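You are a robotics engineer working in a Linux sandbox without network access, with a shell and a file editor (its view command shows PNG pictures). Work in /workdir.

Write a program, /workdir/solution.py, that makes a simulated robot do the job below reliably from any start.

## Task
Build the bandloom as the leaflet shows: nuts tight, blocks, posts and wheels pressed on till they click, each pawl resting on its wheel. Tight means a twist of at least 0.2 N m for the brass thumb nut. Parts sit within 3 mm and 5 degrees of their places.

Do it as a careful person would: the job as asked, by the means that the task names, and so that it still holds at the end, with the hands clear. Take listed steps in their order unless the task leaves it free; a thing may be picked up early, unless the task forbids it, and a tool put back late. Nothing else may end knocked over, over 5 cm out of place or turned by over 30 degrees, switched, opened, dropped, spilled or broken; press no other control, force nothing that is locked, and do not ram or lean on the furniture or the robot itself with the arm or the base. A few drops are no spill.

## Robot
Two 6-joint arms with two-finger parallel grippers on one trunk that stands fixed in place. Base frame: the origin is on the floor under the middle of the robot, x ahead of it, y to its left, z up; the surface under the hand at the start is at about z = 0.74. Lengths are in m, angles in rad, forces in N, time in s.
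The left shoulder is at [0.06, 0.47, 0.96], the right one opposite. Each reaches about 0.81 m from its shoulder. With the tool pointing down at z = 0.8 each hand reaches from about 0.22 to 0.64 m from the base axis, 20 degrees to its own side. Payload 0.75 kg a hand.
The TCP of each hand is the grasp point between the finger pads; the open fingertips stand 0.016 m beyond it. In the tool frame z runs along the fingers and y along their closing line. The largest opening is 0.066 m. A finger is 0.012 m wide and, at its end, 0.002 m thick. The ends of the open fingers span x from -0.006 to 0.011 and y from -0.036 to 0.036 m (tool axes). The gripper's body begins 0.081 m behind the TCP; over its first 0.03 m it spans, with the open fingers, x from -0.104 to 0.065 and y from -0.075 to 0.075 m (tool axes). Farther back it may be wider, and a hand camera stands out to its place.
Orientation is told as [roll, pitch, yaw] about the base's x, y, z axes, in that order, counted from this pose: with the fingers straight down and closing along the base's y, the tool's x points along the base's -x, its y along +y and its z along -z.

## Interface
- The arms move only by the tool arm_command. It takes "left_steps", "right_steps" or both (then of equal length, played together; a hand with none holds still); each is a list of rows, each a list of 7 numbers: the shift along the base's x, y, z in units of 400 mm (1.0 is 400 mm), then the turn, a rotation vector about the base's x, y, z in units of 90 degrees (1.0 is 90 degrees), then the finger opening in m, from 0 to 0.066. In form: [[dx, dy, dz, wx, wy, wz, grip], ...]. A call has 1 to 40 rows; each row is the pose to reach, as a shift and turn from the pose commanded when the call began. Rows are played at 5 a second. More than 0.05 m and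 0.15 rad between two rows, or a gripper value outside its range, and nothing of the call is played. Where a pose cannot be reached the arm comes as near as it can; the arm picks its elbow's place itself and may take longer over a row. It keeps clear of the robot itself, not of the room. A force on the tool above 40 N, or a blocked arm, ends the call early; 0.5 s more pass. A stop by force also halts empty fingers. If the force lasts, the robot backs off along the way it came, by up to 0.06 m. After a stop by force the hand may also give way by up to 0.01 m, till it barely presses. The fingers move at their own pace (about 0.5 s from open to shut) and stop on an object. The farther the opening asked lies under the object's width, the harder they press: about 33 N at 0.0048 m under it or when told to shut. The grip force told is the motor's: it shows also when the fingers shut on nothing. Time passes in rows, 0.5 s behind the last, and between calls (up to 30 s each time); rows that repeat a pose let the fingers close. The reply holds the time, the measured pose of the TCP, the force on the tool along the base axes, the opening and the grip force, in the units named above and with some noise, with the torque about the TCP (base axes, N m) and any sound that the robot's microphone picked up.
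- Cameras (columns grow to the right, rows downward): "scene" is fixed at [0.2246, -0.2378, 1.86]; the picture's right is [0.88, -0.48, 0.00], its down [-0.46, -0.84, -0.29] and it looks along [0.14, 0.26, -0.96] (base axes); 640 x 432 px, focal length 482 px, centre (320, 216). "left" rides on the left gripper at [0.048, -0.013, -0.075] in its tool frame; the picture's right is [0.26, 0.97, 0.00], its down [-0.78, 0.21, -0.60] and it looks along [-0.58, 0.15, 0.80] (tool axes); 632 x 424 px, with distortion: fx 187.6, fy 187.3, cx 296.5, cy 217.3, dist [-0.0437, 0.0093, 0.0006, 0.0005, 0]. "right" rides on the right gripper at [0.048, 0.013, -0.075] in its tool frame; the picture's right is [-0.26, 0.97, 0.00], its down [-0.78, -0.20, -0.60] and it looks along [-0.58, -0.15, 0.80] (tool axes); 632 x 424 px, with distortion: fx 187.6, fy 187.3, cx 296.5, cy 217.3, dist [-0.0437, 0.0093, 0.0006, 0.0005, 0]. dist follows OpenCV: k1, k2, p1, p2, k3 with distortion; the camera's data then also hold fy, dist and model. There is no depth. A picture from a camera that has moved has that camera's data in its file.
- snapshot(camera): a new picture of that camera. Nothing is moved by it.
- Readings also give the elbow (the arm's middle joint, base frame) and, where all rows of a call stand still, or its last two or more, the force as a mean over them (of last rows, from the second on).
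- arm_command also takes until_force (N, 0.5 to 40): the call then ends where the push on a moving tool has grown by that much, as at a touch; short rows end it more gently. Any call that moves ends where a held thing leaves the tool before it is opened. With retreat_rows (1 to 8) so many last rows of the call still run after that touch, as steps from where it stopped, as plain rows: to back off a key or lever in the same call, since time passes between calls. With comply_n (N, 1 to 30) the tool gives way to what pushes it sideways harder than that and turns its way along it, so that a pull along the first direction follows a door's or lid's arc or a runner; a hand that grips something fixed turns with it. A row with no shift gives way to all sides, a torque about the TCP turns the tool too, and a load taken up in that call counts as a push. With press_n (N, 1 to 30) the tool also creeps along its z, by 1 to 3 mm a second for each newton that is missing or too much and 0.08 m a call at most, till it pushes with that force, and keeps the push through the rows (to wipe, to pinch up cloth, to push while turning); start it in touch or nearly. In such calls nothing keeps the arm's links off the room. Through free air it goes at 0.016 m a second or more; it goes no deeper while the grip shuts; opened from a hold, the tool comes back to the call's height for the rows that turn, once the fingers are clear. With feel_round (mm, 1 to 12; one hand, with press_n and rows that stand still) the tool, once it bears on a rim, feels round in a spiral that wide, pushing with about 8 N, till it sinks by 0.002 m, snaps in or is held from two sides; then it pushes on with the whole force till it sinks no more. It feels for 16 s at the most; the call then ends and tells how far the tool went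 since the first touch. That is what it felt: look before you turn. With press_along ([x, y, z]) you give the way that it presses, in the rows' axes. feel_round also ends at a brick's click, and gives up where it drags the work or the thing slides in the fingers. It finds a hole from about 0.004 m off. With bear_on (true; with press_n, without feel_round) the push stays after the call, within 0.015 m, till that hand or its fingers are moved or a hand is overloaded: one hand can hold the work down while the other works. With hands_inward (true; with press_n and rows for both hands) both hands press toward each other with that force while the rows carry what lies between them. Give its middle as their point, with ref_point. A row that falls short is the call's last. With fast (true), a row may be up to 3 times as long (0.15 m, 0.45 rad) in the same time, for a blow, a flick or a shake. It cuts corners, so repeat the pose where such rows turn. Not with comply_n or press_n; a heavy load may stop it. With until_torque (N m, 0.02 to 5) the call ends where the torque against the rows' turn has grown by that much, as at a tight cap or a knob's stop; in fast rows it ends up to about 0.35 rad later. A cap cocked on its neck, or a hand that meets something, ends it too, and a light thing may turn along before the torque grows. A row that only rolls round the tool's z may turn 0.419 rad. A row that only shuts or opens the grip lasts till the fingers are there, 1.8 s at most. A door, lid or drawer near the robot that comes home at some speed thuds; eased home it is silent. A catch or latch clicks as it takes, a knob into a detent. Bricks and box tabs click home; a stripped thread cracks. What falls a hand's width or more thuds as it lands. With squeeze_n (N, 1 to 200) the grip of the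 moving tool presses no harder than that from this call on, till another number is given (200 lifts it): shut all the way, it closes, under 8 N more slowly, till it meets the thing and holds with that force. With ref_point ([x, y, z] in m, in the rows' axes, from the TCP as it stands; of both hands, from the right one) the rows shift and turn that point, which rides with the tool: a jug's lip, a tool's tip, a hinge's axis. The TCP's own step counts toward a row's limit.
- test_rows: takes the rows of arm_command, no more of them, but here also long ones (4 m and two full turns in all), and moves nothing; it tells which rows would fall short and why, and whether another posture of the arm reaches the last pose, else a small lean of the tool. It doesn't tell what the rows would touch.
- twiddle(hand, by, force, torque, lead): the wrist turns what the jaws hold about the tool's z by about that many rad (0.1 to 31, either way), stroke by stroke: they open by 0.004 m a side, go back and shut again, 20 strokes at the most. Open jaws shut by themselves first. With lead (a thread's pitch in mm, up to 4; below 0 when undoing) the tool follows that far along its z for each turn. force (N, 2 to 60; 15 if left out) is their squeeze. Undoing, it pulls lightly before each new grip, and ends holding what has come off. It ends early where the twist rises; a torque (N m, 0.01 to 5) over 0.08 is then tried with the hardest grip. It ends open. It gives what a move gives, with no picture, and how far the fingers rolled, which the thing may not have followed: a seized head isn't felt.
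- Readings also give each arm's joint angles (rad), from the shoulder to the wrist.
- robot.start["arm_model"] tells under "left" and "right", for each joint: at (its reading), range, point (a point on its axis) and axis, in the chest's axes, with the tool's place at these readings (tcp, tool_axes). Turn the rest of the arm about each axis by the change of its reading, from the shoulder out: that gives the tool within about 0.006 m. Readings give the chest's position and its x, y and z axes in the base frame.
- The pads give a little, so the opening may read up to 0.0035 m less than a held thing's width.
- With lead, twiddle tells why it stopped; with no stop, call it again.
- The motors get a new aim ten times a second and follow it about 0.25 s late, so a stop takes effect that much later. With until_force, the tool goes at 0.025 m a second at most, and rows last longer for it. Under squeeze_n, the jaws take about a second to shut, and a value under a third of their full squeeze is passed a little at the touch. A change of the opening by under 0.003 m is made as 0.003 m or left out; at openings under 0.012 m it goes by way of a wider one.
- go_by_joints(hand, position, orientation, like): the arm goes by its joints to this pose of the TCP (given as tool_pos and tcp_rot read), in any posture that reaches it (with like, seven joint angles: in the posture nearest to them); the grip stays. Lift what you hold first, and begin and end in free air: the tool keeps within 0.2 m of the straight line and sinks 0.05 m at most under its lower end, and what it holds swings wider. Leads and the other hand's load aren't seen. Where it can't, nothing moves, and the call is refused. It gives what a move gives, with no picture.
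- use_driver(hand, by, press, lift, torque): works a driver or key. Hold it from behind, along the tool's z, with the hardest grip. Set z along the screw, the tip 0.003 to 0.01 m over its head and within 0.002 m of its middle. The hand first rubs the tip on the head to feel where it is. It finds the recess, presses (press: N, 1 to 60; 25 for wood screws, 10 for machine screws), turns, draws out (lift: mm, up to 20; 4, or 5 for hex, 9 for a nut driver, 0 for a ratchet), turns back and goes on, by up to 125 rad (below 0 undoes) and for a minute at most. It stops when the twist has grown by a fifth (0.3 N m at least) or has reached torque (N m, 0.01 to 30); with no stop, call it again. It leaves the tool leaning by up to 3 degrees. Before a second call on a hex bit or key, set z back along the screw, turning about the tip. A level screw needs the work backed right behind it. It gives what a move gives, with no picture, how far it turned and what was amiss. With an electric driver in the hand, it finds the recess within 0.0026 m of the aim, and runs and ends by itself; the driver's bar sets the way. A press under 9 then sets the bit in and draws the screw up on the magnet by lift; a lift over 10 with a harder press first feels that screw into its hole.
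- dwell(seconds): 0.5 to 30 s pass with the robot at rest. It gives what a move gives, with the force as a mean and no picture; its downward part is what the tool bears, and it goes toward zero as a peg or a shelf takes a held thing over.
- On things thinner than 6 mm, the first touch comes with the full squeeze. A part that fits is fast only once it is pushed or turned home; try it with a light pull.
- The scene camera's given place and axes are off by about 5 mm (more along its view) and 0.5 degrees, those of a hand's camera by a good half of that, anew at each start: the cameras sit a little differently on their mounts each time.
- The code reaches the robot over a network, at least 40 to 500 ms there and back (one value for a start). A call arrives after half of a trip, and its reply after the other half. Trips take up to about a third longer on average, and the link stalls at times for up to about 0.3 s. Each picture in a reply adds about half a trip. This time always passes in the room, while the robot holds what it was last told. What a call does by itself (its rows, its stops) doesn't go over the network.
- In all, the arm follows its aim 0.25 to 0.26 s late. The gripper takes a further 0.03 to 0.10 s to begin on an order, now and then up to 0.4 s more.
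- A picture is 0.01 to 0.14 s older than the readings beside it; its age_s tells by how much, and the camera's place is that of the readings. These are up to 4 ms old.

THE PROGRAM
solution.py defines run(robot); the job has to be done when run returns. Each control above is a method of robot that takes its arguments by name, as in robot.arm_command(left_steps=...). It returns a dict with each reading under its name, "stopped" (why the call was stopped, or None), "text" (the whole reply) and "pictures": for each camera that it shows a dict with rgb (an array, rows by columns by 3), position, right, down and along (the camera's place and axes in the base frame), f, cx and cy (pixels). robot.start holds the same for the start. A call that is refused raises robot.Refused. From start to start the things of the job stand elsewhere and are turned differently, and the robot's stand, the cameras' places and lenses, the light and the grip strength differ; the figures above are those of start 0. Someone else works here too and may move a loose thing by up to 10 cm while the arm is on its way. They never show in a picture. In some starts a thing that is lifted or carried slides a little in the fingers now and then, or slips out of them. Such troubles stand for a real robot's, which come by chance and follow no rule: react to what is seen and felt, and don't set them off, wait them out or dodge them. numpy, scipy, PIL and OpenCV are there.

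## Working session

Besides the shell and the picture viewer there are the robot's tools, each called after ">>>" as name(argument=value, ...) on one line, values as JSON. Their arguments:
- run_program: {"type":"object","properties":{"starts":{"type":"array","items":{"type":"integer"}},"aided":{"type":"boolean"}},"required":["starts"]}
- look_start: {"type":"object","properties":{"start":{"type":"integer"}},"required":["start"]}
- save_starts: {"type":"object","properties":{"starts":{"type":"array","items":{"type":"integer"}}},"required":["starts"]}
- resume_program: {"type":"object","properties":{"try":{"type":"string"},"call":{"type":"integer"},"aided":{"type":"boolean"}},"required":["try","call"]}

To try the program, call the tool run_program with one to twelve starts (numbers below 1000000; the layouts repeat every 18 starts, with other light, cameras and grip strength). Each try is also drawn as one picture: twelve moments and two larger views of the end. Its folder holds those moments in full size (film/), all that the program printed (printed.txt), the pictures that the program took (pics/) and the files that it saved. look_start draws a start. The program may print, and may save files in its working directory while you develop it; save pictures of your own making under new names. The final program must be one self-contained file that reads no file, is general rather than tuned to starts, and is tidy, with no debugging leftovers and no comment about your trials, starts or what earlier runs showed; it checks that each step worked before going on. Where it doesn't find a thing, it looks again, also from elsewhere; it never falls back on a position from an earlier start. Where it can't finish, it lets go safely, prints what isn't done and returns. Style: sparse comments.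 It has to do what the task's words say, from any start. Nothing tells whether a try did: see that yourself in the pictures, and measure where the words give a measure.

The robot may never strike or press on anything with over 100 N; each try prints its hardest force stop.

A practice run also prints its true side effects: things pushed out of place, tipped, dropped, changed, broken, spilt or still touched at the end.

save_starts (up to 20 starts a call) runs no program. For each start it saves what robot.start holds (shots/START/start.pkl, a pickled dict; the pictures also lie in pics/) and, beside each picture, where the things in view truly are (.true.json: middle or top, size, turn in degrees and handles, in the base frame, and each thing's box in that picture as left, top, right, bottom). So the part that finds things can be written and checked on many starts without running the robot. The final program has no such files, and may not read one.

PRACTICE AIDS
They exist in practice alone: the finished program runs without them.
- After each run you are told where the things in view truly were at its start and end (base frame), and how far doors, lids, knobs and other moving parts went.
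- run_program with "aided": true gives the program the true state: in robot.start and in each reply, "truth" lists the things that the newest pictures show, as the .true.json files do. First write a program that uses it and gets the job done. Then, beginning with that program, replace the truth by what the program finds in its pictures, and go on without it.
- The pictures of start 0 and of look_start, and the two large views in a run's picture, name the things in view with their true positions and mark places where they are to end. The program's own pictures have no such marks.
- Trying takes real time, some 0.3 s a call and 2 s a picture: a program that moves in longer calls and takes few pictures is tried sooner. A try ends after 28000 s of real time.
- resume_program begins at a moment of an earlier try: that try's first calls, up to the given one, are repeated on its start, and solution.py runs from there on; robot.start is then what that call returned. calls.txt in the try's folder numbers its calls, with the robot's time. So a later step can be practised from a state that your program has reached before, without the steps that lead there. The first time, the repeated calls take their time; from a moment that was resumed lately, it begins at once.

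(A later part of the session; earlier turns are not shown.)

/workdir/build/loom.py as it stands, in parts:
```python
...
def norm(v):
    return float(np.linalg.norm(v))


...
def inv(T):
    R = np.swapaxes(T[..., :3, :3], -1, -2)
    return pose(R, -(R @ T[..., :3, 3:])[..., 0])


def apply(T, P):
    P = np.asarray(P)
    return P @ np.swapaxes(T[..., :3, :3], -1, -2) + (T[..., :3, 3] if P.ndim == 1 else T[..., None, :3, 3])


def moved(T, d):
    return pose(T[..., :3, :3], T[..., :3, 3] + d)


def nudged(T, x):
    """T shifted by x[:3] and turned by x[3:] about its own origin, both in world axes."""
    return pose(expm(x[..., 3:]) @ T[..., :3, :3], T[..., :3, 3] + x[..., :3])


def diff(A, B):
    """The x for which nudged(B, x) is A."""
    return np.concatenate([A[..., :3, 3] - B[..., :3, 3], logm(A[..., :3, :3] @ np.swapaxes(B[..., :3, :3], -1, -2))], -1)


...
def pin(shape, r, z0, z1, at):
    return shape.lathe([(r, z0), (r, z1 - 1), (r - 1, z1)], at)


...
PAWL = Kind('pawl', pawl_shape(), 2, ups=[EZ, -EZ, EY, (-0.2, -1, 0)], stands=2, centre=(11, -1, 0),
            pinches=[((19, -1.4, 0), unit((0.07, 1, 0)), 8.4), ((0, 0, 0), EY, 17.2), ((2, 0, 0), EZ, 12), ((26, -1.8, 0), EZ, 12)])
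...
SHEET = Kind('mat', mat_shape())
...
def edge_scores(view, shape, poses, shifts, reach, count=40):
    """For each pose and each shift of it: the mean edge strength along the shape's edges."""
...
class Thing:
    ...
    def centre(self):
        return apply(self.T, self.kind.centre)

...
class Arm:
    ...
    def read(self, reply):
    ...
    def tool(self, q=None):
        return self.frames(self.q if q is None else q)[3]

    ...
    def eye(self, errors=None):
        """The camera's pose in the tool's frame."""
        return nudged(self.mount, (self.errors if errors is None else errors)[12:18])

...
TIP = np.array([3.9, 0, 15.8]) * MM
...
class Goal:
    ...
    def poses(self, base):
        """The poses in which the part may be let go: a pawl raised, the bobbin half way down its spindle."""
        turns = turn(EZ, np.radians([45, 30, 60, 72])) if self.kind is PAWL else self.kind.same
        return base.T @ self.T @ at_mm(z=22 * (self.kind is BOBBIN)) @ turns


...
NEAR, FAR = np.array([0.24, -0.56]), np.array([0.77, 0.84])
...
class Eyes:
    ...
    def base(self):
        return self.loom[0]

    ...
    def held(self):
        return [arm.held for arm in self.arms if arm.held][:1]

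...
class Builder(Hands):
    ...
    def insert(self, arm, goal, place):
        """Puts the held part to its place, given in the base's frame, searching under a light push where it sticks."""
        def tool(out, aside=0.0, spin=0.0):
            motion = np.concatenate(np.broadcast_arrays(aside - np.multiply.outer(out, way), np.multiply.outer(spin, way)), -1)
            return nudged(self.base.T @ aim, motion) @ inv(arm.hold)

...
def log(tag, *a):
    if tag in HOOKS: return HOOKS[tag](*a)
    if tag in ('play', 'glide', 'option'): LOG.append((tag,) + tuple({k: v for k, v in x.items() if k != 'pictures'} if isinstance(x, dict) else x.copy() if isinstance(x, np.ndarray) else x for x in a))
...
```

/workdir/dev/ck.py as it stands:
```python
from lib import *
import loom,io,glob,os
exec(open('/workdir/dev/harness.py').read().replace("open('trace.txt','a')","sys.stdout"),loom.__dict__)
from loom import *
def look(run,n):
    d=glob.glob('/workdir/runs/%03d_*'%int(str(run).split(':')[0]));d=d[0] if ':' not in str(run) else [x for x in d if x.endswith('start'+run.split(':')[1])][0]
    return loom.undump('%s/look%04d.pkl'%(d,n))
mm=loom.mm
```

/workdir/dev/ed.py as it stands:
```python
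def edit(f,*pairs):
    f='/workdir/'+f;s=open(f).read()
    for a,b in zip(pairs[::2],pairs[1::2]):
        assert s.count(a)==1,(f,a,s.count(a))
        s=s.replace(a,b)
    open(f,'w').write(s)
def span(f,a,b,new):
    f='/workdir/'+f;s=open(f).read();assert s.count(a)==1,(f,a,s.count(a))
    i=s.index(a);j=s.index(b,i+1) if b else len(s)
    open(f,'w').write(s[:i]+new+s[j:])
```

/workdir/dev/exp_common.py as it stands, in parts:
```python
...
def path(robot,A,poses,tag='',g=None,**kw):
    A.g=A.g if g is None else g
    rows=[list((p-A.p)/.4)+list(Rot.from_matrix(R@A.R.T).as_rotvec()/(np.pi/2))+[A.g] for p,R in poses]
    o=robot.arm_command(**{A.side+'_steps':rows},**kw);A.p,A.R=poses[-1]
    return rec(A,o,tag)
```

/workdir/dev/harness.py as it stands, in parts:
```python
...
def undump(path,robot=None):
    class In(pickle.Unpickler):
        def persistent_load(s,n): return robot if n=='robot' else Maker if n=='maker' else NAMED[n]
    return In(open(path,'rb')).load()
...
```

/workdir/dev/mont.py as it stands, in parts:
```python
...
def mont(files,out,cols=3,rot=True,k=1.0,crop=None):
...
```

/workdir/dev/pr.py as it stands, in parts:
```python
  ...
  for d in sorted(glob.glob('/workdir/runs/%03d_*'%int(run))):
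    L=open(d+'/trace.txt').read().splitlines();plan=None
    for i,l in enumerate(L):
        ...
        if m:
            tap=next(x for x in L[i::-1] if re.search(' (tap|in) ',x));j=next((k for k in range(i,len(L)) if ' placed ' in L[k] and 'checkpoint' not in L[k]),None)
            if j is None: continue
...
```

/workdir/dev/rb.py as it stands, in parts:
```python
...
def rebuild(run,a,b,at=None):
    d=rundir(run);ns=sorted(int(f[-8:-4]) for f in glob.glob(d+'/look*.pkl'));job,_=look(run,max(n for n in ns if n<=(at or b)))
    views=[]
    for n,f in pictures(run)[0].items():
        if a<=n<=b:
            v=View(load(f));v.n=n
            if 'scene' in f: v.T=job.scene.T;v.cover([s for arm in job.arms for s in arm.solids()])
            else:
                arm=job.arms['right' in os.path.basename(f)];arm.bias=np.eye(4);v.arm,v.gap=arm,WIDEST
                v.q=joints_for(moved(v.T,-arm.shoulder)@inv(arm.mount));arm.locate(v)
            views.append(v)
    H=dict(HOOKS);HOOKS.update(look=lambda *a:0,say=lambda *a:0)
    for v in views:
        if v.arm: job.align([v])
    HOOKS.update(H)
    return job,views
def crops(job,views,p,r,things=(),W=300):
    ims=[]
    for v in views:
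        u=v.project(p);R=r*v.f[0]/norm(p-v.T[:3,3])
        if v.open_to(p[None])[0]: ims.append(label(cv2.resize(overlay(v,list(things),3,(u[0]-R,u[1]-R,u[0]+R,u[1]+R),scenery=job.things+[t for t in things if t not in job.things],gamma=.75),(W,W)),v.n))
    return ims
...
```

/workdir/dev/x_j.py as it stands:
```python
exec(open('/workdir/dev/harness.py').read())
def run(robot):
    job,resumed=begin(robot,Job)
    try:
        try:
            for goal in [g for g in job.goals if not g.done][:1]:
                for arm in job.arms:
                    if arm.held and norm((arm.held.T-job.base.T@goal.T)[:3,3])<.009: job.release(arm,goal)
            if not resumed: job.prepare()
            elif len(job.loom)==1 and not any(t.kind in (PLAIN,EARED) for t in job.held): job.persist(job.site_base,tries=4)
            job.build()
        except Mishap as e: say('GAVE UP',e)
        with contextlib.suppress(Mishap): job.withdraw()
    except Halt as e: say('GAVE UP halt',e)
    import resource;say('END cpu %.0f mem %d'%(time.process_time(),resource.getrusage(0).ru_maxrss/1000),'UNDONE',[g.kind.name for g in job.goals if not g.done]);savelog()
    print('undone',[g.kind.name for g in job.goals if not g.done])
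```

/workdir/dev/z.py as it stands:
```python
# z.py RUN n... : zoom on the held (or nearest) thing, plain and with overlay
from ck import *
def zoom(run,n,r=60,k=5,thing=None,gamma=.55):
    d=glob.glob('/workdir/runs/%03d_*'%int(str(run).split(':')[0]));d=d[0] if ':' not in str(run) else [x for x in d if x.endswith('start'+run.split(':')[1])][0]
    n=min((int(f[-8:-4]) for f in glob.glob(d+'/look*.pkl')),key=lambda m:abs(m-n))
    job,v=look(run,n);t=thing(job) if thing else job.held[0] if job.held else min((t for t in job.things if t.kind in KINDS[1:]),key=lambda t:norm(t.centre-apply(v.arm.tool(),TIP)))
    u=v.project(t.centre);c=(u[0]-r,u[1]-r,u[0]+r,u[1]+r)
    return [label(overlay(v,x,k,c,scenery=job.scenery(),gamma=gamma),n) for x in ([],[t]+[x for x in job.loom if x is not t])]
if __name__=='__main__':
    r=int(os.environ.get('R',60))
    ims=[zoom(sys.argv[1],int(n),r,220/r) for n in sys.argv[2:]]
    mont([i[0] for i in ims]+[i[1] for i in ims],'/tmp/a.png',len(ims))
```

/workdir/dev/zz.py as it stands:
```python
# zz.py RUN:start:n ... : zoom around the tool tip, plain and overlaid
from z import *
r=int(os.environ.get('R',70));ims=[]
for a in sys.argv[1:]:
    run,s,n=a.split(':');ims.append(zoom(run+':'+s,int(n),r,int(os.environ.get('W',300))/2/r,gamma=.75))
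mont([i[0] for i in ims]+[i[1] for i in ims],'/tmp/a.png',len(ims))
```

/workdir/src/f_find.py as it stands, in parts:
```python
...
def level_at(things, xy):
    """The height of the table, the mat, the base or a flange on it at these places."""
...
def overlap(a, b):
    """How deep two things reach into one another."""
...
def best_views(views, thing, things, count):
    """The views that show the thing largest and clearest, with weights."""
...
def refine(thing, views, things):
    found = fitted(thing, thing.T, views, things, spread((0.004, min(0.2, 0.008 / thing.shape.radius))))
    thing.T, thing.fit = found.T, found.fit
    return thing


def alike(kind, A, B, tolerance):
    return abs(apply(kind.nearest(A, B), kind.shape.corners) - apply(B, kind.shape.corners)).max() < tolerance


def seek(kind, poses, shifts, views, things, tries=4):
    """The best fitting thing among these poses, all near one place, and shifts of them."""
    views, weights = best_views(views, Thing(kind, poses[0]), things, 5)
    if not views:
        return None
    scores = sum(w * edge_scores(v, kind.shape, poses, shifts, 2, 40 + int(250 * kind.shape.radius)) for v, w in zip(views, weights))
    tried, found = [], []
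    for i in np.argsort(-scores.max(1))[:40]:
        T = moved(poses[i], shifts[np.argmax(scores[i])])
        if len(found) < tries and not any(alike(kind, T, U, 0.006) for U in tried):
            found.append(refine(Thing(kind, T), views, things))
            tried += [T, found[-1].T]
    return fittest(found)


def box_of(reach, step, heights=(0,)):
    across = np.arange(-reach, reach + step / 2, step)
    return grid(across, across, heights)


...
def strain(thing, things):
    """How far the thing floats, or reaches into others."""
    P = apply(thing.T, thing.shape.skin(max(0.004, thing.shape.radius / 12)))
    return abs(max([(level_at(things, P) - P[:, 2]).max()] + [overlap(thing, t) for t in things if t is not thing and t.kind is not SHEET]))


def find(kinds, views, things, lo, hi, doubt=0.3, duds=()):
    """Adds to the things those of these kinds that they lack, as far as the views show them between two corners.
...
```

View /tmp/a.png

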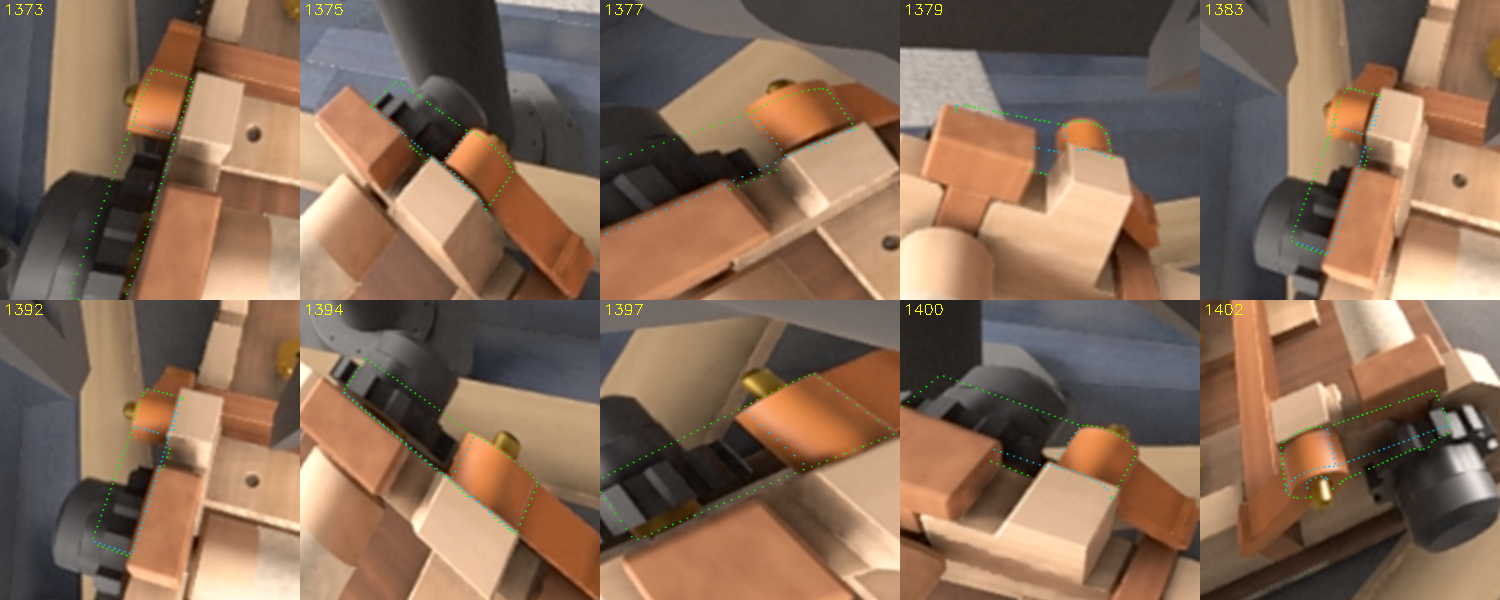

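```bash
cd /workdir/dev && cat > t_pw.py <<'E'
from ck import *
for d in sorted(glob.glob('/workdir/runs/039_*')+glob.glob('/workdir/runs/040_*')):
    L=open(d+'/trace.txt').read().splitlines()
    for i,l in enumerate(L):
        if 'inserted pawl' in l:
            n=int(l[1:l.index(']')]);ns=[m for m in (int(f[-8:-4]) for f in glob.glob(d+'/look*.pkl')) if m<=n]
            job,v=loom.undump(d+'/look%04d.pkl'%max(ns));arm=v.arm
            if not arm.held: continue
            T=inv(job.base.T)@arm.held.T;tool=inv(job.base.T)@arm.tool();G=inv(arm.hold)
            k=max(j for j in range(i) if ' plan ' in L[j])
            after=[' '.join(x.split()[2:8]) for x in L[i:i+40] if ' placed ' in x and 'checkpoint' not in x][:2]
            print(d[-11:],n,arm.side[0],'x %+.0f'%(T[0,3]*1e3),'raised %.0f'%np.degrees(np.arcsin(T[2,0])),'w %.0f'%(arm.width*1e3),'tip',mm(apply(G,TIP),0),'toolz',tool[:3,2].round(1),'spirals',sum(' spiral ' in x for x in L[k:i]),'|',' | '.join(after))
E
python t_pw.py | cut -c1-190; R=90 W=330 python zz.py 40:30:1318 40:30:1345 40:30:1366 40:30:1369
```

```text
/039_start0 1185 l x -82 raised 72 w 11 tip 17 9 1 toolz [ 0.9 -0.  -0.5] spirals 1 | -0.5 0.5 -0.2 18.7 19.4 15.5 | -0.3 -2.1 -0.5 8.5 -95.8 71.1
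/039_start0 1231 l x +81 raised 72 w 8 tip 16 -2 0 toolz [-0.2  0.9 -0.5] spirals 1 | -0.3 -2.1 -0.5 8.5 -95.8 71.1 | -0.5 -0.1 0.3 0.0 9.8 -34.0
/039_start1 2170 l x -82 raised 71 w 8 tip 16 -2 -1 toolz [ 0.4  0.5 -0.8] spirals 2 | 0.9 0.7 -0.3 -12.3 1.9 -50.1
/039_start2 1791 l x -82 raised 72 w 11 tip 23 2 1 toolz [ 0.3 -0.  -1. ] spirals 2 | -0.8 -0.1 0.3 10.1 2.4 -1.1 | -0.7 -0.4 0.8 6.5 11.0 -8.2
/039_start2 1820 r x +84 raised 60 w 7 tip 22 -2 -0 toolz [-0.1  1.  -0.2] spirals 0 | -0.7 -0.4 0.8 6.5 11.0 -8.2
/039_start3 1040 l x -83 raised 72 w 11 tip 21 6 0 toolz [ 0.9  0.  -0.4] spirals 2 | 0.2 -2.5 -0.6 -11.6 19.4 -0.7 | -0.2 -0.7 -0.3 33.9 -1.9 1.0
/039_start3 1084 l x +82 raised 72 w 8 tip 15 -1 -4 toolz [-0.4  0.5 -0.8] spirals 0 | -0.2 -0.7 -0.3 33.9 -1.9 1.0
/039_start4 1549 l x -82 raised 73 w 11 tip 21 2 -1 toolz [ 0.3 -0.  -1. ] spirals 1 | 0.4 -0.5 0.1 5.0 10.1 12.6
/039_start4 1609 r x +82 raised 73 w 8 tip 16 -2 -6 toolz [-0.2  0.9 -0.4] spirals 1 | -0.1 -2.1 -0.6 18.5 -106.9 3.0 | -0.4 -0.2 0.2 -6.1 9.0 -9.4
/039_start5 1464 l x -82 raised 72 w 8 tip 15 -0 1 toolz [ 0.3  0.7 -0.6] spirals 1 | -0.3 -1.3 -0.3 5.3 37.3 -17.7 | -0.0 0.2 -0.0 7.3 -18.1 40.0
/039_start5 1507 l x +83 raised 72 w 8 tip 17 -2 0 toolz [-0.3  0.7 -0.6] spirals 1 | -0.0 0.2 -0.0 7.3 -18.1 40.0
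040_start22 1147 l x -83 raised 71 w 11 tip 17 6 1 toolz [ 0.9  0.1 -0.5] spirals 2 | 0.4 0.6 -1.0 -14.2 22.9 7.6
040_start22 1209 r x +82 raised 72 w 8 tip 17 0 -3 toolz [-0.3  0.8 -0.5] spirals 2 | 0.5 -4.5 0.5 10.4 -51.8 -5.3 | -0.5 0.2 -0.9 -41.3 -10.3 -1.7
040_start26 1006 l x -82 raised 60 w 11 tip 20 -11 0 toolz [-0.5 -0.  -0.9] spirals 0 | 0.7 0.2 -1.1 -0.8 15.6 -52.7 | -0.2 0.8 3.6 42.3 -28.8 4.4
040_start26 1054 l x -81 raised 72 w 12 tip 26 -1 -0 toolz [-0.7  0.  -0.7] spirals 0 | 1.2 -0.6 1.4 11.9 -173.6 -48.9 | -0.0 0.3 0.5 14.1 -138.9 1.1
040_start26 1116 l x -81 raised 73 w 11 tip 21 -4 0 toolz [ 0.3 -0.  -1. ] spirals 0 | -0.4 -0.2 -0.5 36.2 62.0 -74.2 | 0.2 0.3 -1.3 -10.3 -18.2 -45.3
040_start26 1224 l x -80 raised 72 w 11 tip 19 5 -1 toolz [ 0.9  0.  -0.5] spirals 0 | -0.7 1.8 -0.3 -8.4 46.3 33.7 | 0.3 -0.9 -2.9 104.8 30.4 -41.6
040_start26 1301 l x -80 raised 73 w 11 tip 21 9 -0 toolz [ 1.  -0.  -0.2] spirals 0 | 0.4 1.6 -2.3 -6.3 75.0 -17.0 | 1.8 -5.6 -2.0 23.2 72.8 46.7
040_start26 1364 l x -82 raised 72 w 11 tip 25 -3 -0 toolz [-0.8  0.  -0.5] spirals 0 | 0.6 -0.1 -0.1 7.3 19.0 -23.4 | -0.1 0.8 -1.2 -28.6 -19.9 22.2
040_start26 1411 l x -82 raised 72 w 11 tip 28 -2 0 toolz [-0.5 -0.  -0.9] spirals 0 | 0.8 0.4 0.4 13.3 -113.4 -65.2 | -1.1 -0.6 2.1 -5.5 -89.9 -20.6
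040_start27 1747 r x -82 raised 72 w 16 tip 0 -0 0 toolz [ 0.1  0.8 -0.5] spirals 0 | 0.1 -3.6 -0.2 -17.8 107.9 -24.9 | 0.7 0.7 -0.7 1.9 16.9 -5.0
040_start27 1886 l x +81 raised 72 w 11 tip 24 -11 -2 toolz [ 0.6  0.  -0.8] spirals 5 | 0.1 0.6 -0.5 9.3 -59.1 -1.8
040_start29 1125 l x -81 raised 71 w 11 tip 18 -1 -0 toolz [ 0.3 -0.  -1. ] spirals 0 | -0.9 1.0 1.8 2.6 -140.2 16.3 | 0.7 -0.4 -1.5 5.9 16.4 -5.3
040_start29 1370 r x -82 raised 72 w 11 tip 22 -11 -0 toolz [-0.8 -0.1 -0.6] spirals 0 | 0.2 -0.4 -0.6 0.2 75.9 87.2 | 0.2 1.8 -1.3 -1.3 58.1 20.6
040_start30 1273 l x -81 raised 72 w 11 tip 22 7 0 toolz [ 0.9 -0.  -0.5] spirals 6 | 0.5 -3.4 -0.8 -6.4 37.2 -11.4 | 0.1 1.0 0.4 -2.9 -30.4 4.4
040_start30 1366 l x +82 raised 73 w 8 tip 19 -1 -4 toolz [-0.3  0.7 -0.6] spirals 6 | 2.2 -9.6 -0.8 -1.2 -23.2 -3.0 | -0.7 -4.3 -2.3 -61.8 -112.1 24.7
040_start33 1195 l x -81 raised 72 w 11 tip 20 7 -0 toolz [ 0.9  0.  -0.5] spirals 2 | -0.1 -2.6 -0.7 3.6 35.1 -3.9 | 0.0 1.1 -0.8 -3.2 -48.6 -5.3
040_start33 1252 l x +82 raised 72 w 11 tip 20 -0 -0 toolz [-0.3 -0.  -1. ] spirals 2 | -0.3 -2.3 -0.3 14.4 -46.6 -1.8 | -0.5 0.4 -1.0 -41.6 -11.3 -6.8
```

View /tmp/a.png

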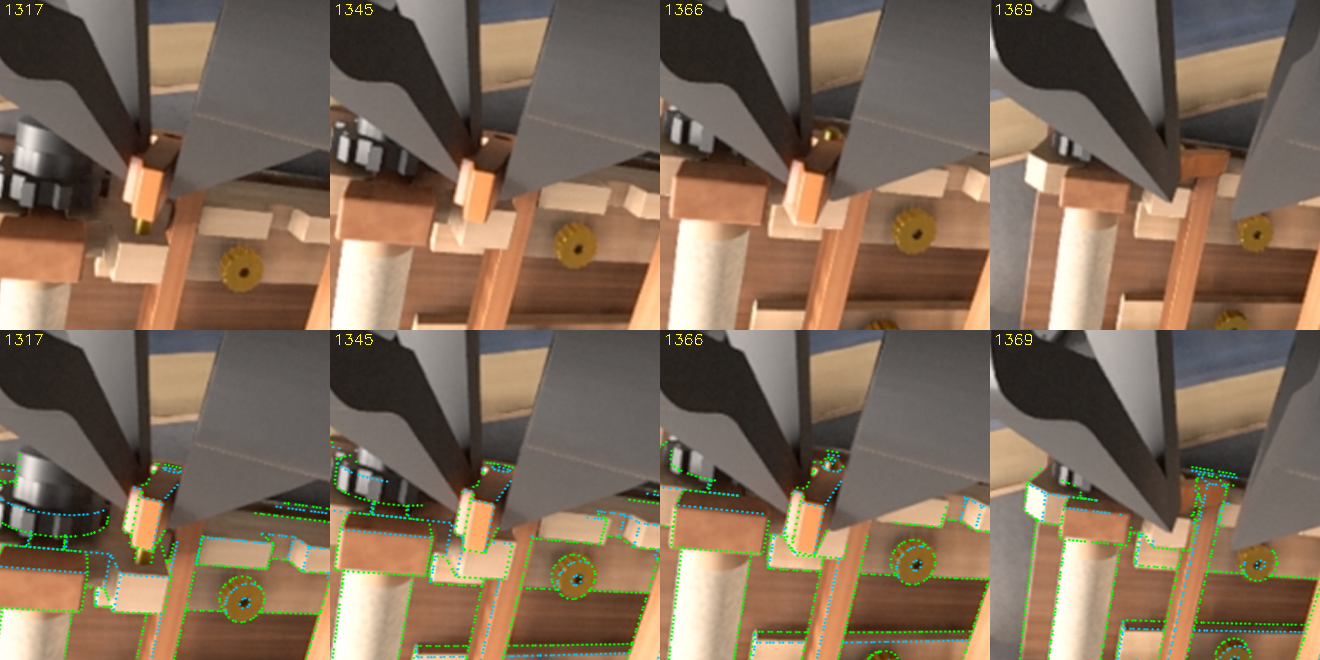

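```bash
cd /workdir && python - <<'E'
import sys;sys.path.insert(0,'dev')
from ed import *
span('src/f_find.py','def seek(','def box_of(','''def seek(kind, poses, shifts, views, things, tries=4, worth=lambda thing: thing.fit):
    """The best fitting thing among these poses, all near one place, and shifts of them."""
    views, weights = best_views(views, Thing(kind, poses[0]), things, 5)
    if not views:
        return None
    scores = sum(w * edge_scores(v, kind.shape, poses, shifts, 2, 40 + int(250 * kind.shape.radius)) for v, w in zip(views, weights))
    tried, found = [], []
    for i in np.argsort(-scores.max(1))[:12 * tries]:
        T = moved(poses[i], shifts[np.argmax(scores[i])])
        if len(found) < tries and not any(alike(kind, T, U, 0.006) for U in tried):
            found.append(refine(Thing(kind, T), views, things))
            tried += [T, found[-1].T]
    return max(found, key=worth)


def seek_near(thing, views, things):
    """The thing, if the views show it shifted or tilted a little from its last pose, or a pawl swung round on its pin."""
    def worth(found):
        return found.fit - 50 * max(strain(found, things) - 0.003, 0)

    kind, rng = thing.kind, np.random.default_rng(0)
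    x = rng.normal(0, np.repeat([0.007 + kind.shape.radius / 8, min(0.25, 0.015 / kind.shape.radius)], 3), (2500, 6))
    x[:, 5] *= 8 if kind is PAWL else 1
    x *= rng.random(x.shape) < np.linspace(0, 0.7, len(x))[:, None]
    found = seek(kind, thing.T @ nudged(np.eye(4), np.unique(x, axis=0, return_index=True)[0][::-1] * np.r_[0, np.ones(len(np.unique(x, axis=0)) - 1)][:, None]), box_of(0.003, 0.003, (-0.003, 0, 0.003)), views, things, 8, worth)
    log('say', '  near', found and '%.2f %.2f' % (found.fit, worth(found)), found and mm(diff(found.T, thing.T), 0))  #dbg
    return found if found and worth(found) > 0.5 else None


''')
edit('src/f_find.py','''    return abs(max([(level_at(things, P) - P[:, 2]).max()] + [overlap(thing, t) for t in things if t is not thing and t.kind is not SHEET]))
''','''    depths = [overlap(thing, t) + 0.01 * (t.kind is thing.kind and norm(t.centre - thing.centre) < 0.008) for t in things if t is not thing and t.kind is not SHEET]
    return abs(max([(level_at(things, P) - P[:, 2]).max()] + depths))
''')
edit('src/f_find.py','''    found = seek(kind, thing.T @ nudged(np.eye(4), np.unique(x, axis=0, return_index=True)[0][::-1] * np.r_[0, np.ones(len(np.unique(x, axis=0)) - 1)][:, None]), box_of(0.003, 0.003, (-0.003, 0, 0.003)), views, things, 8, worth)
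''','''    poses = thing.T @ nudged(np.eye(4), np.r_[x[:1], x[x.any(1)]])
    found = seek(kind, poses, box_of(0.003, 0.003, (-0.003, 0, 0.003)), views, things, 8, worth)
''')
E
python build.py dev/x_j.py && cd dev && cat > t_rf.py <<'E'
from rb import *
import time
CASES=[('40:22',1374,1381),('40:24',740,747),('40:30',1405,1413),('40:35',461,467),('40:33',1395,1402),('40:27',1173,1182)]
ims=[]
for run,a,b in CASES:
    job,views=rebuild(run,a,b);t=[t for t in job.things if t.lost][-1];others=[x for x in job.things if x is not t];t0=time.time()
    print(run,t.kind.name,len(views))
    f=seek_near(t,[v for v in views if v.arm],others)
    if not f:
        lo,hi=(np.clip(t.centre[:2]+s*(.02+t.shape.radius/2),NEAR,FAR) for s in (-1,1));n=len(others)
        find([t.kind],views,others,lo-.05,hi+.05,0);f=others[n] if len(others)>n else None
        print('   find',f and (f.centre,round(f.merit,2)))
    print('   %.1fs'%(time.time()-t0))
    c=crops(job,[v for v in views if v.arm],(f or t).centre,max(.045,t.shape.radius*1.1),[f] if f else [],260)[:3];ims+=c+[c[0]*0]*(3-len(c))
mont(ims,'/tmp/a.png',6)
E
python t_rf.py
```

```text
40:22 post 4
[0]   near 0.58 0.58 -3 -1 1 4 17 -59
   0.3s
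40:24 brace 4
[0]   near 0.69 0.69 -28 2 5 23 99 14
   0.7s
40:30 pawl 4
[0]   near 0.44 0.44 0 1 -4 2182 -1012 11
   find None
   1.5s
40:35 nut 3
[0]   near 0.36 0.36 -17 -9 -3 -23 -150 -127
   find None
   1.1s
40:33 post 4
[0]   near 0.40 0.32 1 -4 -0 346 126 -8
   find (array([0.3242, 0.2393, 0.7624]), np.float64(0.08))
   3.1s
40:27 block 4
[0]   near 0.53 0.53 -0 10 5 -143 68 -9
   0.4s
```

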